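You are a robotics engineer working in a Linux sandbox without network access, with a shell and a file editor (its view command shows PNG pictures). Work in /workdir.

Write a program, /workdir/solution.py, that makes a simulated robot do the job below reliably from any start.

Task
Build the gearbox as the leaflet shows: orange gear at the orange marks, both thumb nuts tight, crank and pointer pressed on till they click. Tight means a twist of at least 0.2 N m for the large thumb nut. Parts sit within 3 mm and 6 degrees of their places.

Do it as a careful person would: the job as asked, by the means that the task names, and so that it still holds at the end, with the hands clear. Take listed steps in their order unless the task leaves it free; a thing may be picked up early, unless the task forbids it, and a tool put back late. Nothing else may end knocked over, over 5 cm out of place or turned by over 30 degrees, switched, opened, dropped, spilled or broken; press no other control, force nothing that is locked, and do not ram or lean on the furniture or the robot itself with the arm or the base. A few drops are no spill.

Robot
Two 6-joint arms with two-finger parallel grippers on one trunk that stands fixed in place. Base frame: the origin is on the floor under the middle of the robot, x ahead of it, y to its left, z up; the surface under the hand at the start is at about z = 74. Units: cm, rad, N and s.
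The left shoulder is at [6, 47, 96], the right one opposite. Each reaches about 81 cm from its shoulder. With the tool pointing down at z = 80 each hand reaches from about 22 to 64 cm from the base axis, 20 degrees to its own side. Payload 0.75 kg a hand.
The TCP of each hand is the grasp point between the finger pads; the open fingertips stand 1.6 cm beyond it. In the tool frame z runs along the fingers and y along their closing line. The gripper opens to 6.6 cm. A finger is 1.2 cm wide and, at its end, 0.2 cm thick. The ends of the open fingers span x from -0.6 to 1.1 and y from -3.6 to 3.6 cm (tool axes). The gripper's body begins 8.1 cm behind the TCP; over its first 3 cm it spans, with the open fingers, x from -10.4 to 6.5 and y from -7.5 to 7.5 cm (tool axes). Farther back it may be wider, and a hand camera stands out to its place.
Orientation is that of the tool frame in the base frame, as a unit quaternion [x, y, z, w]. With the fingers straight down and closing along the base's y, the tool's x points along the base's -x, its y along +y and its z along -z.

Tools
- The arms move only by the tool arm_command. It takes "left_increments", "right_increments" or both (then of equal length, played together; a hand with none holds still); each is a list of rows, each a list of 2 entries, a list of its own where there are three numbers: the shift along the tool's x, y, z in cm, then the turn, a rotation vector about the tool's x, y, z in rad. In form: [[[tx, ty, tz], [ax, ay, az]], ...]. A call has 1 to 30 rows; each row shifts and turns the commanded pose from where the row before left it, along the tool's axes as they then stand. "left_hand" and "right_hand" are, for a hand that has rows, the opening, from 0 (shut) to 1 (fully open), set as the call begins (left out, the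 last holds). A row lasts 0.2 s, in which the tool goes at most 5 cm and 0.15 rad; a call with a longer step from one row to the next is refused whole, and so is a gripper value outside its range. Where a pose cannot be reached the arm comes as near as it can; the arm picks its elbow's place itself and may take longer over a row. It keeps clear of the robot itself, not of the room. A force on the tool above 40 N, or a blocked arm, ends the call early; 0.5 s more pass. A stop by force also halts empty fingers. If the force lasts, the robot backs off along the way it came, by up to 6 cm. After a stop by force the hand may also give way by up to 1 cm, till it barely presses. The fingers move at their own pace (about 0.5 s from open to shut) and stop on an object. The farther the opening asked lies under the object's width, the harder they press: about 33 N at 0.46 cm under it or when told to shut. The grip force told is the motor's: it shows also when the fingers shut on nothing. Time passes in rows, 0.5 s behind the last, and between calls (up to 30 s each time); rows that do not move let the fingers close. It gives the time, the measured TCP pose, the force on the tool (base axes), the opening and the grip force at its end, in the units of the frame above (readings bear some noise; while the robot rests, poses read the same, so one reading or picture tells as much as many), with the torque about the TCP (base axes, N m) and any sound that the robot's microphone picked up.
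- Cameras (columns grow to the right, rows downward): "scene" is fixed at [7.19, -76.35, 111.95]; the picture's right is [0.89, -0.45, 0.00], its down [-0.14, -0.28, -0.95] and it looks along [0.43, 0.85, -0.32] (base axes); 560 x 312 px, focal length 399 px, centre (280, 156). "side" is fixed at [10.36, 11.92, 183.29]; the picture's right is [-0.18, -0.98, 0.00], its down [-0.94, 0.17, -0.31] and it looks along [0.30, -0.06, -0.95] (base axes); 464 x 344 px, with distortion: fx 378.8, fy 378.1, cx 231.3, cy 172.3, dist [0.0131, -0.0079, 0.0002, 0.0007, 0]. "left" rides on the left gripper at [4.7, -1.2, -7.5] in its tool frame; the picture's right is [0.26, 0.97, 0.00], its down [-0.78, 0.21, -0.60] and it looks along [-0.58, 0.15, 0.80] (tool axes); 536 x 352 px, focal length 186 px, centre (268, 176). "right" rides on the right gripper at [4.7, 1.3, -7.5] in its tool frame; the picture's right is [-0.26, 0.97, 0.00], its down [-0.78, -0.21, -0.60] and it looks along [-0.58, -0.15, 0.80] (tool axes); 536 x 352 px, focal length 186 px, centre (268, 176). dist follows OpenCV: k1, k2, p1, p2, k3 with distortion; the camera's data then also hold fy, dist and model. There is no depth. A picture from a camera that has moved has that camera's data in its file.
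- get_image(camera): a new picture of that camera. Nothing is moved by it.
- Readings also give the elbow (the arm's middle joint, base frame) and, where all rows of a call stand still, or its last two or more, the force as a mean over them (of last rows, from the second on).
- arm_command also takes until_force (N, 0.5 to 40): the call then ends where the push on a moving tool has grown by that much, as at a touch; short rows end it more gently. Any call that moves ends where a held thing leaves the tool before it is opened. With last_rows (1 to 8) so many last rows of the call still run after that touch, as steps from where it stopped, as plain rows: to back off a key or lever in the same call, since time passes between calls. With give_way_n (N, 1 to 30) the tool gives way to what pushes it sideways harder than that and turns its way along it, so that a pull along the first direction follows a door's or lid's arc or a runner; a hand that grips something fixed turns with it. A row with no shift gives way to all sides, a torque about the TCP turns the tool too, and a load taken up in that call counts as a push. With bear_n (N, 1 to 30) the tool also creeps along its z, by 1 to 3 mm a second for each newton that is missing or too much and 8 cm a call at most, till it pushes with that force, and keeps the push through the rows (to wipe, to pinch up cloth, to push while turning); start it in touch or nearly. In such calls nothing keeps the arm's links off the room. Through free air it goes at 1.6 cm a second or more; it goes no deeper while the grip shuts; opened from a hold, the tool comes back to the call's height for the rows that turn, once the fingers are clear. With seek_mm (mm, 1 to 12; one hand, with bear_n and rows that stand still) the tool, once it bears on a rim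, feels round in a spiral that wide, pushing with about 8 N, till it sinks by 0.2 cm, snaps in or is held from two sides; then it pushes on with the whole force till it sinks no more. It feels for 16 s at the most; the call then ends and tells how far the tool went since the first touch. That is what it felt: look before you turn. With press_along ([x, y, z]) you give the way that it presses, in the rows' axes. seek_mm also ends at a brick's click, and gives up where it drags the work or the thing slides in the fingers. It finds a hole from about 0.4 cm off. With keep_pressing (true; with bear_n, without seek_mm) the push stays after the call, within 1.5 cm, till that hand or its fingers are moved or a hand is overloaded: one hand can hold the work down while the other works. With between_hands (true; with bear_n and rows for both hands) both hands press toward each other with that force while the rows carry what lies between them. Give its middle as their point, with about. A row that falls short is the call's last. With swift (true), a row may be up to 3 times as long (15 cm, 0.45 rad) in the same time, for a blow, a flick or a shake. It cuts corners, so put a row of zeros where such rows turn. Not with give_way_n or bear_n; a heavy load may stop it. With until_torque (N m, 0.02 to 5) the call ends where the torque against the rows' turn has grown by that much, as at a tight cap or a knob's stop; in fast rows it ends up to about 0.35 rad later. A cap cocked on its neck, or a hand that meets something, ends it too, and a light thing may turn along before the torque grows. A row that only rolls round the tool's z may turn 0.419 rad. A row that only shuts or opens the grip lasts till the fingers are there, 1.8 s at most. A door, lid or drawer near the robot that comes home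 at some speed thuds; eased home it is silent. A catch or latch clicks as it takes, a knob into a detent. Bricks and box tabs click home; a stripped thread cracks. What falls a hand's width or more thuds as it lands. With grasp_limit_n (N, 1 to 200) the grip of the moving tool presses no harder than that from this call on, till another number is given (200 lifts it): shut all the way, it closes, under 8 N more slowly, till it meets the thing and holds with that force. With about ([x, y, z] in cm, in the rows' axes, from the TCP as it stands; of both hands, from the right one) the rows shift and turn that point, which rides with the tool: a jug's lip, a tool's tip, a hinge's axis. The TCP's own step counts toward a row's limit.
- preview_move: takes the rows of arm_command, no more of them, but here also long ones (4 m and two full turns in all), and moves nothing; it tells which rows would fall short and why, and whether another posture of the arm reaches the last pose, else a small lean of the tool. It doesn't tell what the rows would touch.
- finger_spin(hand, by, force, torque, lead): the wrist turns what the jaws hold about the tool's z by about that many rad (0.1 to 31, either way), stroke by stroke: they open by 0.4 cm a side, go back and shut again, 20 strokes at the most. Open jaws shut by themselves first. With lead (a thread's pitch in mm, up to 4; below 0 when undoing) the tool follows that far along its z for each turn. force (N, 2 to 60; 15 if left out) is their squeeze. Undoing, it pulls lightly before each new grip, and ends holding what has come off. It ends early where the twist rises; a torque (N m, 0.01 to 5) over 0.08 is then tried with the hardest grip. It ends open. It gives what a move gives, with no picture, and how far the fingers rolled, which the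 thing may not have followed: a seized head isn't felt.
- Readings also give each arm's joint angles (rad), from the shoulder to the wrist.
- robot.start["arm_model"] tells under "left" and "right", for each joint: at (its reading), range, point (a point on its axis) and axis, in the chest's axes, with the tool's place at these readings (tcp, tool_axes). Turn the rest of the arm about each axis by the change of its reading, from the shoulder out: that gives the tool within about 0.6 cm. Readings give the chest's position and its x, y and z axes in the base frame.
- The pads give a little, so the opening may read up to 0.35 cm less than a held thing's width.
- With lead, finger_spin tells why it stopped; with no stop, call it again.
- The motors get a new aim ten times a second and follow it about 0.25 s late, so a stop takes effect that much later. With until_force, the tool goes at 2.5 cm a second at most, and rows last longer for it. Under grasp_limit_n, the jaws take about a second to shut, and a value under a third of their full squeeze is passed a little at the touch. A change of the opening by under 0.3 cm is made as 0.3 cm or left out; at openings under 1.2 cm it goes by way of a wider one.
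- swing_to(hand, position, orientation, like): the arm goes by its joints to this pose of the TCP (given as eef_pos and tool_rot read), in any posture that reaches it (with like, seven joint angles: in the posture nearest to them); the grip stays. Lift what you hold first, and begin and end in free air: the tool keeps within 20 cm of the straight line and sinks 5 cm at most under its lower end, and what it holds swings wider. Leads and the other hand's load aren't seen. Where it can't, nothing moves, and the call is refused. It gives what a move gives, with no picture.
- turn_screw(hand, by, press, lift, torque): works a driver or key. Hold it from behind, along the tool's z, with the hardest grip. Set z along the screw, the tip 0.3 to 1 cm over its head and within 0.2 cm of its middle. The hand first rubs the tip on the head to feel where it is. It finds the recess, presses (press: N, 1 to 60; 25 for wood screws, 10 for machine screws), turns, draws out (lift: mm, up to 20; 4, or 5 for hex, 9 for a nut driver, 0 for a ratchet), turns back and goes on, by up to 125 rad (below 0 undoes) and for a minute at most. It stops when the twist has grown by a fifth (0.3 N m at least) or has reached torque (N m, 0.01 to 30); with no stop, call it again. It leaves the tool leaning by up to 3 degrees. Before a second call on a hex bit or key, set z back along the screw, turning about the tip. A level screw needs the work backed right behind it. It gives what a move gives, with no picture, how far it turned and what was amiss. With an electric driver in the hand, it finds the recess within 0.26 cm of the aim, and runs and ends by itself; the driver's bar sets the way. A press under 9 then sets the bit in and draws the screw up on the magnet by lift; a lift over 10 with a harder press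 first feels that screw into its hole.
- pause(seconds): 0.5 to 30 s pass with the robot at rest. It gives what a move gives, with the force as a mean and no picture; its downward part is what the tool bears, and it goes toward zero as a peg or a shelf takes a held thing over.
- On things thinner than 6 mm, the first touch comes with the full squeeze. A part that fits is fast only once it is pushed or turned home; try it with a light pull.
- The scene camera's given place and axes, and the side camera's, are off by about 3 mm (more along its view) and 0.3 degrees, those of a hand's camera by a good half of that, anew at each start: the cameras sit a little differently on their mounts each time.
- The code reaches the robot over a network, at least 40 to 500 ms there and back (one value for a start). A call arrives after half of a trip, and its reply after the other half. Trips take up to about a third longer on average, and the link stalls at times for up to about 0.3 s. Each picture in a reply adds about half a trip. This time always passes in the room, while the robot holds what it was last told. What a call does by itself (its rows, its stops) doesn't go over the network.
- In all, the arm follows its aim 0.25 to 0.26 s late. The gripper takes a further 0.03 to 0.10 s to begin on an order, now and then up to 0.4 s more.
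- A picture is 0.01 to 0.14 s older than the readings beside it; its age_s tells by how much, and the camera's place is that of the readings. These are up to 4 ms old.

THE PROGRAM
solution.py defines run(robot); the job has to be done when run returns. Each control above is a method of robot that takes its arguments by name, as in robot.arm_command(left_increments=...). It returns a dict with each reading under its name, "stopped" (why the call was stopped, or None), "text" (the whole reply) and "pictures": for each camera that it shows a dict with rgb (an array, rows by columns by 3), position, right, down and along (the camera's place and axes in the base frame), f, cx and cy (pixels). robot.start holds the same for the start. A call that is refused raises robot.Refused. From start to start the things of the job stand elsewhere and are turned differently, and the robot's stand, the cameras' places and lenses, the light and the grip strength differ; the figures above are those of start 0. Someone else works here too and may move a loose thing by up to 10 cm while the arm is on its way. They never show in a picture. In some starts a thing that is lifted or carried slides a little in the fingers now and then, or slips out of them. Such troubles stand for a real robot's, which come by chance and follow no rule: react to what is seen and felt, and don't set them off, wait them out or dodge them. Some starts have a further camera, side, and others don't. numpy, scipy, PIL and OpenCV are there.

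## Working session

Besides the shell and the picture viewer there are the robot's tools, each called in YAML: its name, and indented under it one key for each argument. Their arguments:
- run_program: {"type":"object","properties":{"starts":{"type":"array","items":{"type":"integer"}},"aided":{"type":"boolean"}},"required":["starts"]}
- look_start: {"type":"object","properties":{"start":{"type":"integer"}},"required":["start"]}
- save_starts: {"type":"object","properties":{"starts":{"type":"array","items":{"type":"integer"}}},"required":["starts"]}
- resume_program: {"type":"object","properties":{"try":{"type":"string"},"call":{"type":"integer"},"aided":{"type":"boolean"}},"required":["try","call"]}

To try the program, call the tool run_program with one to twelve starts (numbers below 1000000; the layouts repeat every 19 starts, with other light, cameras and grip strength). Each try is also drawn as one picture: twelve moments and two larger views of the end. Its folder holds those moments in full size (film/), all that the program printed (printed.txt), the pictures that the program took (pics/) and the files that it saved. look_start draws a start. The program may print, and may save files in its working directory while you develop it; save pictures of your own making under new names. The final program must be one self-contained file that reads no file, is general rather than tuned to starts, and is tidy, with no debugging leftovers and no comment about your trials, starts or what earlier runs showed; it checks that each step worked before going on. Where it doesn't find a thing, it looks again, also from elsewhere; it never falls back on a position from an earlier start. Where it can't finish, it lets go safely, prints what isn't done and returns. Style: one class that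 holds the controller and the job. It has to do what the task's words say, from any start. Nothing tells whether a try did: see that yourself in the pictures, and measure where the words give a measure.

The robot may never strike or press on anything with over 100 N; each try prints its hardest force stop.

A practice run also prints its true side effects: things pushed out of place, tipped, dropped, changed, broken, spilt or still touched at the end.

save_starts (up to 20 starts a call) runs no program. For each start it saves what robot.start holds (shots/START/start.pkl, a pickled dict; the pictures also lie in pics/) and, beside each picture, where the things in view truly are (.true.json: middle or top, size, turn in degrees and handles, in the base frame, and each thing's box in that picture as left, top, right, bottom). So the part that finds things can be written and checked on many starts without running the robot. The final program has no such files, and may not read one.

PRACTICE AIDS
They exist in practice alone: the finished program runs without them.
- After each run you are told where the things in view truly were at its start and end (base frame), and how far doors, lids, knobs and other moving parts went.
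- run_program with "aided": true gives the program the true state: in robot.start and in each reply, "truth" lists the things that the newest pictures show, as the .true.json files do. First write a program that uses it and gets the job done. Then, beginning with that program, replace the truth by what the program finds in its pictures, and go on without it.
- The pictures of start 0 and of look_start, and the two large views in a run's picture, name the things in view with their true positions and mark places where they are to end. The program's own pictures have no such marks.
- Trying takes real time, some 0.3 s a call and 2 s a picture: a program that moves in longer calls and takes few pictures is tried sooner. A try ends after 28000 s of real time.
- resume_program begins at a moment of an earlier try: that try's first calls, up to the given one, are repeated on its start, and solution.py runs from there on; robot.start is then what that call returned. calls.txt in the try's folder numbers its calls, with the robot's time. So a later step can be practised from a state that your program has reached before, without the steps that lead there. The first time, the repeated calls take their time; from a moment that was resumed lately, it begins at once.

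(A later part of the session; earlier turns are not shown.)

```bash
cd /workdir; cat src/h_job.py
```

```text
    # ------------------------------------------------------------ the job

    def offset(self, part, seat):
        """How far a part is from a seat on the base: sideways, in height and in tilt."""
        pose = inverse(self.pose_of(self.base) @ seat) @ self.pose_of(part)
        return np.linalg.norm(pose[:2, 3]), pose[2, 3], tilt_of(pose)

    def enter(self, put, mouth, depth, tries=3, aside=lambda: np.zeros(3), **options):
        """Brings the held part from above into the mouth of a hole or onto a pin, at a height over its seat."""
        for _ in range(tries):
            self.hover(put, mouth + .35, aside=aside)
            entered = self.lower(put, mouth - depth, aside=aside(), **options)
            self.may_have_moved(.5)
            self.check_hold(put.hand)
            if entered and self.height(put) < mouth - depth / 2:
                return True
            self.rise(put.hand, mouth + .4 - self.height(put), 2.)
        return False

    def twist_home(self, put):
        """Twists a bearing down its pocket, as long as it sinks."""
        aim, idle = self.carrying_pose(put, 0), 0
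        self.move(put.hand, shifted(aim, .38 * UP), 1.5)
        for _ in range(7):
            before = self.height(put)
            self.work(put, aim, .24, .1 * (before > .42) * (1 + idle))
            idle = idle + 1 if before - self.height(put) < .025 else 0
            if self.height(put) < .04 or idle > (self.height(put) > .15):
                break
        self.may_have_moved(.5)
        self.check_hold(put.hand)
        return self.height(put) < .22

    def fit_lower_bearing(self, put):
        self.carry(put, 2.2)
        for _ in range(3):
            self.hover(put, .85)
            if self.twist_home(put):
                break
            self.rise(put.hand, .8, 2.)
        self.let_go(put, [.05, .05, .08, .04, .04, 0])
        self.rise(put.hand, 1.5)

    def fit_gear(self, put):
        gear, across = put.part, self.pose_of(self.base)[:3, 1]
        aside = 2.2 * across * np.sign(across @ (put.hand.shoulder - self.seat_of(put)[:3, 3]))
        self.carry(put, 3., aside)
        self.hover(put, 2.1, .25, 2, lambda: aside)
        for _ in range(2):
            if self.enter(put, 1.47, .45, wiggle=.09) and self.lower(put, .05, twist=.2, tries=5):
                break
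        self.may_have_moved(.5)
        self.check_hold(put.hand)
        if self.height(put) > .9:
            raise Setback(f'the {gear.name} did not go into its bearing')
        self.let_go(put, [.04, .04, .1, .03, .03, .1], np.array([put.seat[0, 3], 0, DECK]))
        self.rise(put.hand, 2.5)

    def fit_sleeve(self, put):
        mouth = STUD_TOP - DECK
        self.carry(put, mouth + 2)
        if not self.enter(put, mouth, .7, wiggle=.09):
            raise Setback('the sleeve did not go over its stud')
        self.lower(put, .6, 1.8, wiggle=.1)
        self.lower(put, .1, wiggle=.1)
        self.may_have_moved(2.)
        self.let_go(put, np.zeros(6))
        self.assume(put.part, put.seat, [.03, .03, .1, .003, .003, 0], self.base)
        self.rise(put.hand, 4.)

    def fit_bridge(self, put):
        mouth = STUD_TOP - put.seat[2, 3]
        self.carry(put, mouth + 2.)
        if not self.enter(put, mouth, .7, wiggle=.09, twist=.015):
            raise Setback('the bridge did not go over the studs')
        self.lower(put, .05, .5, wiggle=.1, twist=.015)
        self.may_have_moved()
        for gear in self.gears:
            self.may_lean(gear.seat)
        self.check_hold(put.hand)
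        self.let_go(put, [.05, .05, .15, .02, .02, .005])
        self.rise(put.hand, 4.)

    def fit_upper_bearing(self, put):
        self.start_on_shaft(put, 12.)
        self.let_go(put, [.08, .08, .08, .03, .03, 0])
        self.rise(put.hand, 1.2)

    def may_lean(self, seat):
        """Allows for the gear under a seat having leant in its lower bearing, and returns it."""
        gear = min(self.gears, key=lambda gear: abs(gear.seat[0, 3] - seat[0, 3]))
        self.loosen(gear, [.02, .02, .02, .015, .015, .05], np.array([seat[0, 3], 0, DECK]))
        return gear

    def start_on_shaft(self, put, most):
        """Sets the held part on the tip of the shaft under its seat and pushes it on, no harder than the grip can bear."""
        gear = self.may_lean(put.seat)
        tip = lambda: apply(self.pose_of(gear), [0, 0, gear.shape.points[:, 2].max()]) - self.seat_of(put)[:3, 3]
        self.carry(put, tip()[2] + 1.8)
        for _ in range(3):
            self.hover(put, tip()[2] + .3, aside=lambda: tip() * [1, 1, 0])
            mouth = tip()[2]
            self.move(put.hand, self.carrying_pose(put, mouth - .45, tip() * [1, 1, 0]), 1.5)
            self.press(put, mouth - .45 if mouth > 2 else .3, most, .1)
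            self.may_have_moved(.5)
            self.may_lean(put.seat)
            self.check_hold(put.hand)
            if self.height(put) < mouth - .15:
                return
            self.lean(put.hand, NO_PUSH)
            self.rise(put.hand, .6, 2.)
        raise Setback(f'the {put.part.name} did not go over the shaft of the {gear.name}')

    def drive_bearing(self, bearing, seat):
        """Pushes a bearing down its shaft and into its pocket, with a fingertip on either side of the shaft."""
        for attempt in range(5):
            _, height, tilt = self.offset(bearing, seat)
            if height < .12 + .03 * attempt and tilt < .06 + .01 * attempt:
                return
            plan = self.plan_press(self.pose_of(self.base) @ shifted(seat, height * UP), .8)
            hand, across = plan.hand, np.cross(plan.like[:, 1], UP)
            high_side = across * np.clip(-4 * self.pose_of(bearing)[:3, 2] @ across, -.4, .4) * (attempt > 0)
            top = lambda: apply(self.pose_of(bearing), [0, 0, .8]) + high_side
            self.reach_over(plan, top(), 1.3)
            self.touch(plan, top)
            put = Record(hand=hand, part=bearing, parent=self.base, seat=seat)
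            self.attach(bearing, hand, np.zeros(6))
            self.press(put, .03, 26., .12 + .04 * attempt, 9.)
            self.lean(hand, NO_PUSH)
            self.attach(bearing, self.base, [.08, .08, .15, .04, .04, 0])
            self.may_lean(seat)
            self.rise(hand, .5)
            self.move(hand, shifted(self.pose_of(hand), .8 * UP), opening=3.6)
            self.look(hand)

    def seat_bearing(self, bearing, seat):
        """Presses a bearing down with both fingertips, on one side of its bore and then the other, until it sits level."""
        for attempt in range(4):
            _, height, tilt = self.offset(bearing, seat)
            if height < .1 + .03 * attempt and tilt < .06 + .01 * attempt:
                return
            plan = self.plan_press(self.pose_of(self.base) @ seat, .8)
            across = np.cross(plan.like[:, 1], UP)
            top = lambda side: apply(self.pose_of(bearing), [0, 0, .8]) + .5 * side * across
            first = 1 if self.pose_of(bearing)[:3, 2] @ across < 0 else -1
            self.reach_over(plan, top(first), 1.4)
            for side in (first, -first):
                self.tamp(plan, lambda: top(side), [6. + 4 * attempt], .1 + .04 * attempt)
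                self.loosen(bearing, [.03, .03, .1, .04, .04, 0])
            self.move(plan.hand, shifted(self.pose_of(plan.hand), .8 * UP), opening=3.6)
            self.look(plan.hand)

    def fit_nut(self, put):
        mouth = STUD_TOP - put.seat[2, 3]
        self.carry(put, mouth + 1.8)
        if not self.enter(put, mouth, .6, wiggle=.08):
            raise Setback('the thumb nut did not go over its stud')
        self.let_go(put, np.zeros(6))
        self.assume(put.part, shifted(put.seat, .8 * UP), [.08, .08, .25, .004, .004, 0], self.base)
        self.rise(put.hand, 2.5)

    def tighten(self, nut, seat):
        """Turns a nut down stroke by stroke until it resists, then on in short steps with the hardest grip."""
        plan = self.plan_strokes(nut, seat)
        hand, opening, resists = plan.hand, plan.grip.width + 1.1, False

        def at(angle, height=.1):
            middle = np.r_[nut.pose[:2, 3], seat[2, 3] + height]
            return self.pose_of(self.base) @ frame(middle, about_z(-plan.first - angle)) @ plan.grip.frame

        def arc(start, end, step):
            angles = np.linspace(start, end, int(abs(end - start) / step) + 2)[1:]
            return joints_for(hand.shoulder, np.array([at(angle, .15 - THREAD * angle) for angle in angles]), STRETCH + .6)[0]

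        for stroke in range(int(45 / plan.sweep)):
            if not stroke or not hand.synced:
                self.travel(hand, at(0, 2.5), opening)
                self.look(hand)
            self.steer(hand, lambda: at(0, .15), FINGERTIP, [.15, .15, .2], 3)
            self.set_jaws(hand, 0)
            twists = [0.]
            if resists:
                for angle in np.arange(0, min(.75, plan.sweep), .08):
                    self.follow(hand, arc(angle, angle + .08, .04), push=-3 * UP)
                    twists.append(hand.twist)
                    if hand.twist > .55:
                        break
            elif hand.opening > plan.grip.width - .5:
                angle = plan.sweep
                resists = not self.follow(hand, arc(0, angle, .13), push=-1.5 * UP, until_torque=.15)
            self.set_jaws(hand, opening)
            nut.pose = shifted(nut.pose, -UP * min(THREAD * plan.sweep, max(0, self.offset(nut, seat)[1])))
            self.loosen(nut, [.02, .02, .08, 0, 0, 0])
            self.may_have_moved(.5)
            self.look(hand)
            if len(twists) > 1:
                if sorted(twists)[-2] > .27 or twists[-1] > .55:
                    self.rise(hand, 3.)
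                    return
                resists = False
            if hand.synced:
                self.follow(hand, arc(angle, 0, .14))
        raise Setback('the thumb nut did not get tight')

    def fit_cap(self, put):
        most = 18. if tilt_of(self.pose_of(put.hand) @ frame(rot=DOWN)) < .6 else 8.
        self.start_on_shaft(put, 8.)
        self.press(put, -.4, most)
        self.may_have_moved(.5)
        self.check_hold(put.hand)
        self.let_go(put, [.05, .05, .08, .03, .03, .1])
        self.rise(put.hand, 2.5)

    def click_home(self, cap, seat):
        """Presses the crank or the pointer down with the shut fingers until it clicks."""
        for attempt in range(3):
            if self.clicked and self.offset(cap, seat)[1] < .22 + .05 * attempt:
                return
            plan = self.plan_press(self.pose_of(self.base) @ shifted(seat, .4 * UP), 1.6)
            top = lambda: apply(self.pose_of(cap), [0, 0, 1.6])
            self.reach_over(plan, top(), 0)
            self.tamp(plan, top, [12.] if self.clicked else np.arange(10., 27 + 4 * attempt, 4), .05 * attempt)
            self.loosen(cap, [.03, .03, .3, .03, .03, .1])
            self.move(plan.hand, shifted(self.pose_of(plan.hand), 2 * UP))
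            self.set_jaws(plan.hand, 3.6)
            self.look(plan.hand)
        if not self.clicked:
            self.doubts.append(f'the {cap.name} was not heard to click')

    def pick_up(self, parts, seat):
        """Takes one of the parts so that it can be put on a seat, with stops on the table where that needs another grip."""
        for _ in range(8):
            self.find_lost()
            for shift in (0, 1, -1):
                if all(part.pose is None or part.seat is not None for part in parts):
                    self.survey(shift)
            loose = [part for part in parts if part.pose is not None and part.seat is None]
            if not loose:
                raise Unfinished(f'no {parts[0].name} was found')
            targets = lambda: np.array([self.pose_of(self.base) @ spun(seat, angle) for angle in self.spins(parts[0])])
            loose.sort(key=lambda part: np.linalg.norm((self.pose_of(part) - targets()[0])[:3, 3]))
            plans = ((part, self.plan(part, shifted_all(targets(), .2))) for part in loose)
            part, plan = next((pair for pair in plans if pair[1]), (loose[0], None))
            if plan is None:
                self.tumble(part)
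                continue
            self.take(part, plan)
            put = self.aim_at(plan.hand, shifted_all(targets(), .2), self.base) if plan.final else None
            if put:
                put.seat = shifted(put.seat, -.2 * UP)
                return put
            self.set_down(plan.hand, None if plan.final else plan.targets)
            self.expect(plan.hand, part)
        raise Setback(f'no good grip was found on the {parts[0].name}')

    def spins(self, part):
        return (0, np.pi) if part is self.bridge else np.arange(24) * np.pi / 12

    def stayed_on_seat(self, put):
        """Looks afresh whether a part that was last known over its seat is on that seat's axis, at whatever height."""
        part, place = put.part, self.seat_of(put)[:3, 3]
        last = part.last if part.pose is None else self.pose_of(part)[:3, 3]
        if last is None or np.linalg.norm((last - place)[:2]) > 3:
            return False
        spins, seen = ROUND if part.shape.symmetry == 1 else [0], 0
        for heading, tilt in ((.7, .3), (-.3, .3), (.2, 0), (1.1, .5)):
            part.pose = part.pose if seen else None
            view = self.view_of(put.hand, place, 19., heading * put.hand.side, tilt)
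            if not seen:
                self.assume(part, put.seat, [.15, .15, .2, .06, .06, .1], self.base)
                self.refit(view, part, [shifted(spun(put.seat, angle), height * UP) for angle in spins for height in np.arange(0, 3, .25)])
                self.correct(view, [part], 7)
            seen = seen + 1 if (part.support or 0) > .5 else 0
            if seen == 2:
                part.last = None
                return True
        self.lose(part)
        return False

    def free_hands(self):
        for hand in self.hands:
            if hand.held:
                self.set_down(hand)

    def fit(self, step):
        """Puts one of the step's parts on its seat and checks that it sits there, in several attempts if need be."""
        put = None
        for _ in range(8):
            try:
                self.free_hands()
                if put is None or not ((step.stays or put.part.pose is None) and self.stayed_on_seat(put)):
                    put, self.clicked = None, False
                    put = self.pick_up(step.parts, step.seat)
                    step.insert(put)
                    self.expect(put.hand, put.part)
                if step.finish and self.offset(put.part, step.seat)[0] < .7:
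                    step.finish(put.part, step.seat)
                aside, height, tilt = self.offset(put.part, step.seat)
                if aside < .4 and height < (.45 if put.part.shape.teeth else .3) and tilt < .1:
                    put.part.seat = step.seat
                    return
                print(f'The {put.part.name} does not sit right; trying again.')
            except Setback as setback:
                print(f'Setback: {setback}; trying again.')
        raise Unfinished(f'the {step.parts[0].name} could not be fitted')

    def steps(self):
        """The steps in the leaflet's order."""
        def step(parts, along, height, insert, finish=None):
            return Record(parts=parts, seat=frame([along, 0, height]), insert=insert, finish=finish, stays=height > 7.5)
        return ([step(self.bearings, x, 1.65, self.fit_lower_bearing, self.seat_bearing) for x in POCKETS]
                + [step([gear], x, 1., self.fit_gear) for x, gear in zip(POCKETS, self.gears)]
                + [step(self.sleeves, x, DECK, self.fit_sleeve) for x in STUDS]
                + [step([self.bridge], 0, 7.13, self.fit_bridge)]
                + [step(self.bearings, x, 7.63, self.fit_upper_bearing, self.drive_bearing) for x in POCKETS]
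                + [step(self.nuts, x, 8.13, self.fit_nut, self.tighten) for x in STUDS]
                + [step([cap], x, 9.15, self.fit_cap, self.click_home) for cap, x in ((self.pointer, 6.), (self.crank, -6.))])

    def withdraw(self):
        """Lets go of what the hands still hold, on the table if that can be done, and takes them clear."""
        for hand in self.hands:
            try:
                if hand.held:
                    self.set_down(hand)
            except (Setback, Unfinished):
                hand.held = None
                self.set_jaws(hand, WIDEST)
        for hand in self.hands:
            self.park(hand)

    def build(self):
        left = self.steps()
        try:
            self.get_ready()
            while left:
                self.fit(left[0])
                left.pop(0)
            print('The gearbox is built.')
        except (Unfinished, self.robot.Refused) as trouble:
            print(f'Stopped: {trouble}. Still to be fitted: {", ".join(step.parts[0].name for step in left)}.')
        self.withdraw()


def run(robot):
    GearboxBuilder(robot).build()
```

```bash
cd /workdir; cat src/c_core.py src/d_motion.py
```

```text
# ---------------------------------------------------------------- the controller

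JOINT_OFFSET = np.array([.015, .012, .014, .04, .022, .05])
JOINT_WANDER = np.array([.002, .002, .003, .006, .005, .006])
NO_PUSH = np.zeros(3)
REGRIP = 2.5
AREA = np.array([[17, -62], [90, 82]])
GRID = np.mgrid[AREA[0, 0]:AREA[1, 0], AREA[0, 1]:AREA[1, 1], TABLE:TABLE + 1].reshape(3, -1).T


def tool_for(target, held, like=None):
    """The tool pose that brings a part held so to the target; with like, the part may spin to keep the tool so."""
    if like is None:
        return target @ inverse(held)
    rot = aligning(like @ held[:3, 2], target[:3, 2]) @ like
    return frame(target[:3, 3] - rot @ held[:3, 3], rot)


def cheapest_way(cost):
    """The cost and the (grip, place) pairs of the cheapest way from place 0 to place 1, in up to four grips."""
    reached, steps, best = np.r_[0, np.full(cost.shape[1] - 1, np.inf)], [], (np.inf, [])
    for count in range(4):
        taken = reached + cost
        put = taken.min(1)[:, None] + cost + REGRIP * (count > 0)
        steps.append((taken.argmin(1), put.argmin(0)))
        reached = put.min(0)
        if reached[1] < best[0]:
            way, place = [], 1
            for source, by in reversed(steps):
                way = [(by[place], source[by[place]]), (by[place], place)] + way
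                place = source[by[place]]
            best = reached[1], way
        reached[:2] = np.inf
    return best


def apart(found, distance):
    """Those of the findings that don't lie near an earlier one."""
    return [one for k, one in enumerate(found) if all(np.linalg.norm((one.centre - other.centre)[:2]) > distance for other in found[:k])]


class Setback(Exception):
    """Something went wrong that another attempt may put right."""


class Unfinished(Exception):
    """A step could not be done."""


class GearboxBuilder:
    """Builds the gearbox with two soft arms.

    One Kalman filter holds the poses of all parts, the errors of the joints and the mounts of the hand cameras.
    Every picture corrects it by the parts' outlines, and every move is aimed with it.
    """

    def __init__(self, robot):
        self.robot = robot
        self.cov = np.zeros((0, 0))
        self.things = []
        self.hands = [self.new_hand(name) for name in ('left', 'right')]
        self.base = self.new_part('base', base_shape())
        bearing, sleeve, nut = bearing_shape(), sleeve_shape(), nut_shape()
        self.gears = [self.new_part(f'{colour} gear', gear_shape(colour, *more)) for colour, *more in (
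            ('orange', 10, 1.68, 9.3, False), ('blue', 22, 1.74, 7.7, True),
            ('yellow', 22, 2.74, 7.7, True), ('green', 22, 3.74, 9.3, False))]
        self.pointer = self.new_part('pointer', pointer_shape())
        self.crank = self.new_part('crank', crank_shape())
        self.sleeves = [self.new_part('sleeve', sleeve) for _ in STUDS]
        self.bridge = self.new_part('bridge', bridge_shape())
        self.nuts = [self.new_part('thumb nut', nut) for _ in STUDS]
        self.bearings = [self.new_part('bearing', bearing) for _ in range(8)]
        self.parts = [thing for thing in self.things if thing.shape]
        self.leaflet = None
        self.wood, self.paper = np.zeros((2, len(GRID)))
        self.reply = robot.start
        self.clicked = False
        self.doubts = []

    # ------------------------------------------------------------ what is known

    def new_thing(self, name, sigmas, **more):
        at = slice(len(self.cov), len(self.cov) + len(sigmas))
        self.cov = block_diag(self.cov, np.diag(np.square(sigmas)))
        self.things.append(Record(**{'name': name, 'at': at, 'parent': None, 'pose': None, 'shape': None, **more}))
        return self.things[-1]

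    def new_part(self, name, kind):
        return self.new_thing(name, np.zeros(6), shape=kind, seat=None, support=None, last=None)

    def new_hand(self, name):
        start = self.robot.start
        shoulder = np.add(start['arm_model'][name]['point'][1], np.round(start['chest position'], 1))
        hand = self.new_thing(name, np.r_[JOINT_OFFSET, JOINT_WANDER], shoulder=shoulder, side=np.sign(shoulder[1]),
                              error=np.zeros(12), held=None, joints=None, gain=np.ones(3), bias=np.zeros(6), push=NO_PUSH, synced=False, parked=False)
        self.read(hand, start)
        hand.command = links(shoulder, hand.joints)[0]
        picture = start['pictures'][name]
        axes = Rotation.from_matrix(np.array([picture[key] for key in ('right', 'down', 'along')]).T).as_matrix()
        hand.camera = self.new_thing('camera', [.15, .15, .2, .004, .004, .004], parent=hand,
                                     pose=inverse(hand.command) @ frame(picture['position'], axes))
        return hand

    def read(self, hand, reply):
        pose = frame(reply[f'{hand.name}_eef_pos'], Rotation.from_quat(reply[f'{hand.name}_tool_rot']).as_matrix())
        self.set_joints(hand, joints_for(hand.shoulder, pose)[0])
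        hand.opening = reply[f'{hand.name}_opening']
        hand.force = np.array(reply.get(f'{hand.name}_mean force', reply[f'{hand.name}_wrist_force']))
        hand.twist = reply[f'{hand.name}_torque'][2]

    def set_joints(self, hand, joints):
        """The joints' passing errors fade as the arm moves on."""
        if hand.joints is not None:
            kept = math.exp(-np.linalg.norm(joints - hand.joints))
            at = slice(hand.at.start + 6, hand.at.stop)
            hand.error[6:] *= kept
            self.cov[at] *= kept
            self.cov[:, at] *= kept
            self.cov[at, at] += np.diag(JOINT_WANDER ** 2 * (1 - kept ** 2))
        hand.joints = joints

    def pose_of(self, thing):
        if hasattr(thing, 'joints'):
            return links(thing.shoulder, thing.joints + thing.error[:6] + thing.error[6:])[0]
        return thing.pose if thing.parent is None else self.pose_of(thing.parent) @ thing.pose

    def jacobian(self, thing):
        """The twist of a thing about the origin for a change of each number in the filter."""
        if thing is None:
            return np.zeros((6, len(self.cov)))
        out = self.jacobian(thing.parent)
        if hasattr(thing, 'joints'):
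            _, points, axes = links(thing.shoulder, thing.joints + thing.error[:6] + thing.error[6:])
            out[:, thing.at] = np.tile(np.c_[np.cross(points, axes), axes].T, 2)
        elif thing.at is not None:
            axes = np.eye(3) if thing.parent is None else self.pose_of(thing.parent)[:3, :3]
            out[:, thing.at] = lever(self.pose_of(thing)[:3, 3], axes)
        return out

    def change(self, step):
        for thing in self.things:
            part = step[thing.at]
            if hasattr(thing, 'joints'):
                thing.error += part
            elif thing.pose is not None and part.any():
                thing.pose = frame(thing.pose[:3, 3] + part[:3], turn(part[3:]) @ thing.pose[:3, :3])

    def loosen(self, thing, sigmas, about=None):
        """Allows for a thing having shifted, and turned about a point, by about so much, in its parent's frame."""
        spread = lever(np.zeros(3) if about is None else about - thing.pose[:3, 3], np.eye(3)) * sigmas
        self.cov[thing.at, thing.at] += spread @ spread.T

    def assume(self, thing, pose, sigmas, parent=None):
        """Forgets what was known of a thing and takes it to be at a pose in its parent's frame."""
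        thing.pose, thing.parent = pose, parent
        self.cov[thing.at] = self.cov[:, thing.at] = 0
        self.loosen(thing, sigmas)

    def attach(self, thing, parent, sigmas):
        """From now on the thing rides with this parent."""
        pose = self.pose_of(thing)
        carrier = np.eye(4) if parent is None else self.pose_of(parent)
        rows = np.linalg.solve(lever(pose[:3, 3], carrier[:3, :3]), self.jacobian(thing) - self.jacobian(parent))
        self.cov[thing.at] = rows @ self.cov
        self.cov[:, thing.at] = self.cov @ rows.T
        thing.pose, thing.parent = inverse(carrier) @ pose, parent
        self.loosen(thing, sigmas)

    def pin(self, thing, other, pose, sigmas, axes):
        """Takes as measured that a thing stands to another as it would at this pose; the sigmas are in the given axes."""
        now = self.pose_of(thing)
        rows = np.linalg.solve(lever(now[:3, 3], axes), self.jacobian(thing) - self.jacobian(other))
        miss = np.r_[(pose - now)[:3, 3] @ axes, turn_vector(pose[:3, :3] @ now[:3, :3].T) @ axes]
        gain = self.cov @ rows.T @ np.linalg.inv(rows @ self.cov @ rows.T + np.diag(np.square(sigmas)))
        self.change(gain @ miss)
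        self.cov -= gain @ rows @ self.cov

    # ------------------------------------------------------------ seeing

    def photograph(self, hand):
        picture = self.robot.get_image(camera=hand.name)['pictures'][hand.name]
        rgb = picture['rgb'][:int(picture['cy'] + .4 * picture['f'])]
        gain = wood_gain(rgb)
        if gain is not None:
            hand.gain = gain
        view = Record(hand=hand, joints=hand.joints, camera=self.pose_of(hand.camera), rgb=(rgb * hand.gain).astype(np.float32),
                      f=picture['f'], centre=np.array([picture['cx'], picture['cy']]) - .5)
        view.maps = colour_maps(view.rgb)
        view.masks = colour_masks(view)
        covered = np.zeros(rgb.shape[:2], np.uint8)
        for part in finger(-1, hand.opening) + finger(1, hand.opening):
            fill(covered, hull(view, apply(inverse(hand.camera.pose), part.points))[1])
        view.free = 255 - cv2.dilate(covered, np.ones((7, 7), np.uint8))
        return view

    def in_view(self, view, farthest=45.):
        to_camera = inverse(view.camera)
        found = []
        for part in self.parts:
            if part.pose is not None:
                centre = apply(to_camera @ self.pose_of(part), part.shape.centre)
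                if -part.shape.radius < centre[2] and np.linalg.norm(centre) < farthest + part.shape.radius:
                    pixels = project(view, apply(to_camera @ self.pose_of(part), part.shape.points))
                    if (pixels.max(0) > 0).all() and (pixels.min(0) < view.free.shape[::-1]).all():
                        found.append(part)
        return found

    def visible_outline(self, view, thing, others):
        camera, pose = self.pose_of(view.hand.camera), self.pose_of(thing)
        samples = outline(view, thing.shape.edges, inverse(camera) @ pose)
        points, eye = apply(pose, samples.points), camera[:3, 3]
        rays = (points - eye) / np.linalg.norm(points - eye, axis=1)[:, None]
        keep = np.ones(len(points), bool)
        for other in others:
            to_other = inverse(self.pose_of(other))
            toward = apply(inverse(to_other), other.shape.centre) - eye
            near = toward @ toward - (rays @ toward) ** 2 < (other.shape.radius + .3) ** 2
            solids = [part for part in other.shape.bulk if other is not thing or part.colour is None]
            if near.any() and (other is not thing or thing is self.base):
                keep[near] &= ~hidden(solids, apply(to_other, eye), apply(to_other, points[near]), .12)
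        return select(samples, keep)

    def match_teeth(self, view, gear):
        """Spins a gear's model so that its teeth lie where the picture has them."""
        teeth = gear.shape.teeth
        angles = np.arange(8 * teeth.count) * np.pi / (4 * teeth.count)
        points = np.c_[ring(teeth.radius, count=len(angles)), np.full(len(angles), teeth.level)]
        pixels = project(view, apply(inverse(self.pose_of(view.hand.camera)) @ self.pose_of(gear), points))[None]
        free = (pick(view.free, pixels)[0] > 200) & (pixels[0] > 0).all(1)
        level = pick(view.maps[gear.shape.colour], pixels)[0]
        level = (level - sum(np.roll(level, k) for k in range(-4, 4)) / 8) * free
        wave = level @ np.exp(1j * teeth.count * angles)
        if abs(wave) > 2:
            gear.pose = spun(gear.pose, np.angle(wave) / teeth.count)
            axis = gear.pose[:3, 2]
            self.cov[gear.at, gear.at][3:, 3:] += np.outer(axis, axis) * (.5 / teeth.count) ** 2

    def edge_rows(self, view, thing, samples, share, farthest=24):
        """How far the picture's edges lie from a thing's outline, and how a twist of the thing moves that."""
        camera = self.pose_of(view.hand.camera)
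        points = apply(self.pose_of(thing), samples.points)
        seen = apply(inverse(camera), points)
        slope = np.c_[samples.normals, -(samples.normals * seen[:, :2]).sum(1) / seen[:, 2]]
        slope = view.f / seen[:, 2:] * slope @ camera[:3, :3].T
        rows = np.c_[slope, np.cross(points, slope)]
        relative = self.jacobian(thing) - self.jacobian(view.hand.camera)
        spread = np.sqrt(np.maximum(((rows @ (relative @ self.cov @ relative.T)) * rows).sum(1), 0))
        reach = int(max(3, share * min(2.5 * np.percentile(spread, 80), farthest)))
        found, clear = find_edges(view, project(view, seen), samples.normals, samples.colours, reach)
        return Record(rows=rows, relative=relative, found=found, clear=clear > .14, sigmas=samples.sigmas, reach=reach)

    def correct(self, view, things, farthest=24):
        """Fits the things' outlines to the picture; each thing's support tells how much of its outline was found."""
        others, total, samples, gain = self.in_view(view), np.zeros(len(self.cov)), {}, None
        for thing in things:
            thing.support = None
        for stage, share in enumerate((1, .5, .25, .1, 0)):
            fits = []
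            for thing in things:
                if stage in (0, 2):
                    if thing.shape.teeth:
                        self.match_teeth(view, thing)
                    samples[id(thing)] = self.visible_outline(view, thing, others)
                if len(samples[id(thing)].points) >= 14:
                    fit = self.edge_rows(view, thing, samples[id(thing)], share, farthest)
                    if stage >= 3:
                        thing.support = np.mean(fit.clear & (np.abs(fit.found) < 1.2 + .3 * fit.sigmas))
                    if stage < 3 or thing.support > .4:
                        fits.append(fit)
            step, gain = self.solve(fits, total)
            self.change(step)
            total += step
        if gain is not None:
            self.cov -= gain @ self.cov
            self.cov = (self.cov + self.cov.T) / 2
        view.camera = self.pose_of(view.hand.camera)

    def solve(self, fits, total):
        """One robust step of the filter, given how far it has gone from its prior, and the filter's gain."""
        if not fits:
            return -total, None
        relative = np.vstack([fit.relative for fit in fits])
        spread = self.cov @ relative.T
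        step = np.zeros(len(total))
        for _ in range(3):
            weights, pulls = [], []
            for fit in fits:
                scale = fit.sigmas * max(.6, fit.reach / 4)
                miss = (fit.found - fit.rows @ (fit.relative @ step)) / scale
                weight = fit.clear / scale ** 2 / (1 + miss ** 2) / max(1, len(scale) / 30)
                swell = fit.rows.T @ weight / (weight.sum() + 1 / .25 ** 2)
                weights.append(fit.rows.T @ (fit.rows * weight[:, None]) - np.outer(swell, fit.rows.T @ weight))
                pulls.append(fit.rows.T @ (weight * fit.found) - swell * (weight @ fit.found))
            weight = block_diag(*weights)
            blend = spread @ np.linalg.inv(np.eye(len(weight)) + weight @ relative @ spread)
            step = blend @ (np.concatenate(pulls) + weight @ relative @ total) - total
        return step, blend @ weight @ relative

    def fit_mount(self, view):
        """Finds from the fingertips in the picture how the camera sits on the hand."""
        hand = view.hand
        tips = Record(parent=hand, pose=np.eye(4), at=None)
        total, free = np.zeros(len(self.cov)), view.free
        view.free = np.full_like(free, 255)
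        for share in (1.3, .7, .4, .2, 0):
            samples = outline(view, [finger(side, hand.opening)[0] for side in (-1, 1)], inverse(hand.camera.pose))
            step, gain = self.solve([self.edge_rows(view, tips, select(samples, samples.points[:, 2] > -.8), share)], total)
            self.change(step)
            total += step
        self.cov -= gain @ self.cov
        view.free = free

    def look(self, hand):
        view = self.photograph(hand)
        self.cov[hand.at, hand.at][6:, 6:] += np.diag(np.square(.25 * JOINT_WANDER))
        self.correct(view, self.in_view(view, 32.))
        return view

    # ------------------------------------------------------------ moving

    def call(self, tool, **arguments):
        self.reply = getattr(self.robot, tool)(**arguments)
        for hand in self.hands:
            self.read(hand, self.reply)
        self.clicked |= any(sound in str(self.reply.get('heard')) for sound in ('click', 'snap'))
        return self.reply

    def sync(self, hand):
        """Sets the commanded pose outright, in free air, so that it is known again."""
        try:
            reply = self.call('swing_to', hand=hand.name, position=hand.command[:3, 3].tolist(),
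                              orientation=Rotation.from_matrix(hand.command[:3, :3]).as_quat().tolist(),
                              like=list(self.reply[f'{hand.name}_joint angles']))
            hand.synced = not reply['stopped']
        except self.robot.Refused:
            hand.synced = False

    def send(self, hand, poses, opening=None, **options):
        """Plays the poses as the hand's commands, in rows rounded as the robot takes them. True if all were played."""
        rows = []
        for pose in poses:
            step = inverse(hand.command) @ pose
            count = int(max(np.linalg.norm(step[:3, 3]) / 4.8, np.linalg.norm(turn_vector(step[:3, :3])) / .145)) + 1
            for left in range(count, 0, -1):
                step = inverse(hand.command) @ pose
                shift, vector = (step[:3, 3] / left).round(2), (turn_vector(step[:3, :3]) / left).round(4)
                rows.append([shift.tolist(), vector.tolist()])
                hand.command = hand.command @ frame(shift, turn(vector))
        if opening is not None:
            options[f'{hand.name}_hand'] = min(1., opening / WIDEST)
        hand.parked = False
        for first in range(0, len(rows), 30):
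            reply = self.call('arm_command', **{f'{hand.name}_increments': rows[first:first + 30]}, **options)
            if reply['stopped'] or 'out of reach' in reply['text']:
                hand.command = links(hand.shoulder, hand.joints - sag(hand.shoulder, hand.joints, NO_PUSH))[0]
                hand.synced = False
                if hand.held and 'left the tool' in (reply['stopped'] or ''):
                    self.dropped(hand)
                return False
        return True

    def follow(self, hand, path, opening=None, push=NO_PUSH, free=False, **options):
        """Leads the joints along true joint angles, each command ahead by its joint's sag and friction.

        The fingertips' push (N) changes to the new one on the way.
        From moves through free air, what the model of the joints misses is learnt.
        """
        path = np.array(path) - hand.error[:6] - hand.error[6:]
        mark, way = hand.joints - sag(hand.shoulder, hand.joints, hand.push), np.zeros(6)
        poses = [] if opening is None else [hand.command]
        for row, q in enumerate(path):
            bend = sag(hand.shoulder, q, hand.push + (push - hand.push) * (row + 1) / len(path))
            aim = q - bend
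            moved = np.abs(aim - mark) > 7e-4
            way[moved], mark[moved] = np.sign(aim - mark)[moved], aim[moved]
            poses.append(links(hand.shoulder, aim - hand.bias + way * (FRICTION + LOAD_FRICTION * np.abs(bend)))[0])
        done = self.send(hand, poses, opening, **options)
        if done and free and hand.synced and not hand.push.any():
            hand.bias += .06 * np.clip(hand.joints - path[-1], -.005, .005) * np.abs(way)
        hand.push = push * done
        return done

    def lean(self, hand, push, rows=4):
        """Changes the fingertips' push where they are."""
        return self.follow(hand, [hand.joints + hand.error[:6] + hand.error[6:]] * rows, push=push)

    def give(self, hand):
        """How far the fingertips yield to a push on something below them, in cm for each newton."""
        bent = [links(hand.shoulder, hand.joints + sag(hand.shoulder, hand.joints, push))[0] for push in (-UP, NO_PUSH)]
        return apply(bent[0], FINGERTIP)[2] - apply(bent[1], FINGERTIP)[2]

    def line(self, hand, start, goal, speed, about=np.zeros(3)):
        """Joint angles, one set a row, that take a point on the tool straight from one pose to another."""
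        vector = turn_vector(goal[:3, :3] @ start[:3, :3].T)
        first, last = apply(start, about), apply(goal, about)
        count = int(max(np.linalg.norm(last - first), 18 * np.linalg.norm(vector)) / (.2 * speed) * 1.3) + 2
        poses = []
        for share in np.sin(np.arange(1, count + 1) / count * np.pi / 2):
            rot = turn(vector * share) @ start[:3, :3]
            poses.append(frame(first + share * (last - first) - rot @ about, rot))
        return list(joints_for(hand.shoulder, np.array(poses), STRETCH + .6)[0])

    def move(self, hand, goal, speed=5., **options):
        return self.follow(hand, self.line(hand, self.pose_of(hand), goal, speed), **options)

    def rise(self, hand, height, speed=4.):
        return self.move(hand, shifted(self.pose_of(hand), height * UP), speed)

    def set_jaws(self, hand, opening, **options):
        self.send(hand, [hand.command], opening, **options)

    def clear_pose(self, hand, pose):
        """The pose, raised over all that stands on the table and drawn back from the leaflet."""
        points = np.vstack([FINGERTIP] + [part.points for part in HAND_BODY[:3]])
        if hand.held:
            points = np.vstack([points, apply(hand.held.pose, hand.held.shape.points)])
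        floor = TABLE + (12.8 if self.pointer.seat is None else 15.)
        pose = shifted(pose, UP * max(0, floor - apply(pose, points)[:, 2].min()))
        if self.leaflet is not None:
            along, up, out = apply(inverse(self.leaflet) @ pose, points).T
            beside = np.maximum(np.abs(along) - LEAFLET[0] / 2 - 2, 0) + np.maximum(up - LEAFLET[1] - 2, 0)
            pose = shifted(pose, self.leaflet[:3, 2] * max(0, (3 - 2 * beside - out).max()))
        return pose

    def travel(self, hand, goal, opening=None):
        """Goes up, across and down to the goal, with the other arm out of the way."""
        for other in self.hands:
            if other is not hand and not other.parked and abs(goal[1, 3]) < 40:
                self.park(other)
        start = self.pose_of(hand)
        top, end = self.clear_pose(hand, start), self.clear_pose(hand, goal)
        path = self.line(hand, start, shifted(start, UP * (top[2, 3] - start[2, 3])), 12.) if top[2, 3] > start[2, 3] + .1 else []
        if path and (not hand.synced or opening is not None and abs(opening - hand.opening) > .5):
            if not self.follow(hand, path):
                return False
            path = []
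        if not hand.synced:
            self.sync(hand)
        first, last = (joints_for(hand.shoulder, pose, STRETCH)[0] for pose in (top, end))
        count = int(np.max(np.abs(last - first) / [.06, .07, .09, .11, .11, .13]) * 1.2) + 2
        for share in np.arange(1, count + 1) / count:
            pose = links(hand.shoulder, first + (last - first) * (share - .4 * np.sin(2 * np.pi * share) / np.pi))[0]
            path.append(joints_for(hand.shoulder, self.clear_pose(hand, pose), STRETCH)[0])
        return self.follow(hand, path + self.line(hand, end, goal, 10.), opening, free=True)

    def park(self, hand):
        hand.parked = self.travel(hand, frame([hand.shoulder[0] + 24, hand.side * 44, TABLE + 24], leaning(-.15 * hand.side, 0)))

    def viewing(self, hand, target, distance, heading=0., tilt=0.):
        """A tool pose that has the target in the clear part of the picture, from a heading beside the arm's own."""
        x, y = (target - hand.shoulder)[:2]
        poses, leans = [], np.arange(-.45, .95, .05)
        for lean in leans:
            rot = leaning(math.atan2(y, x) + heading, lean)
            sight = rot @ hand.camera.pose[:3, :3] @ [0, -.4, .92]
            poses.append(frame(target - distance * sight - rot @ hand.camera.pose[:3, 3], rot))
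        q, reach = joints_for(hand.shoulder, np.array(poses))
        awkward = np.maximum(np.abs(reach - 44) - 13, 0) + 20 * np.maximum(q[:, 4] - 2, 0)
        return poses[np.argmin(awkward + np.abs(leans - tilt))]
```

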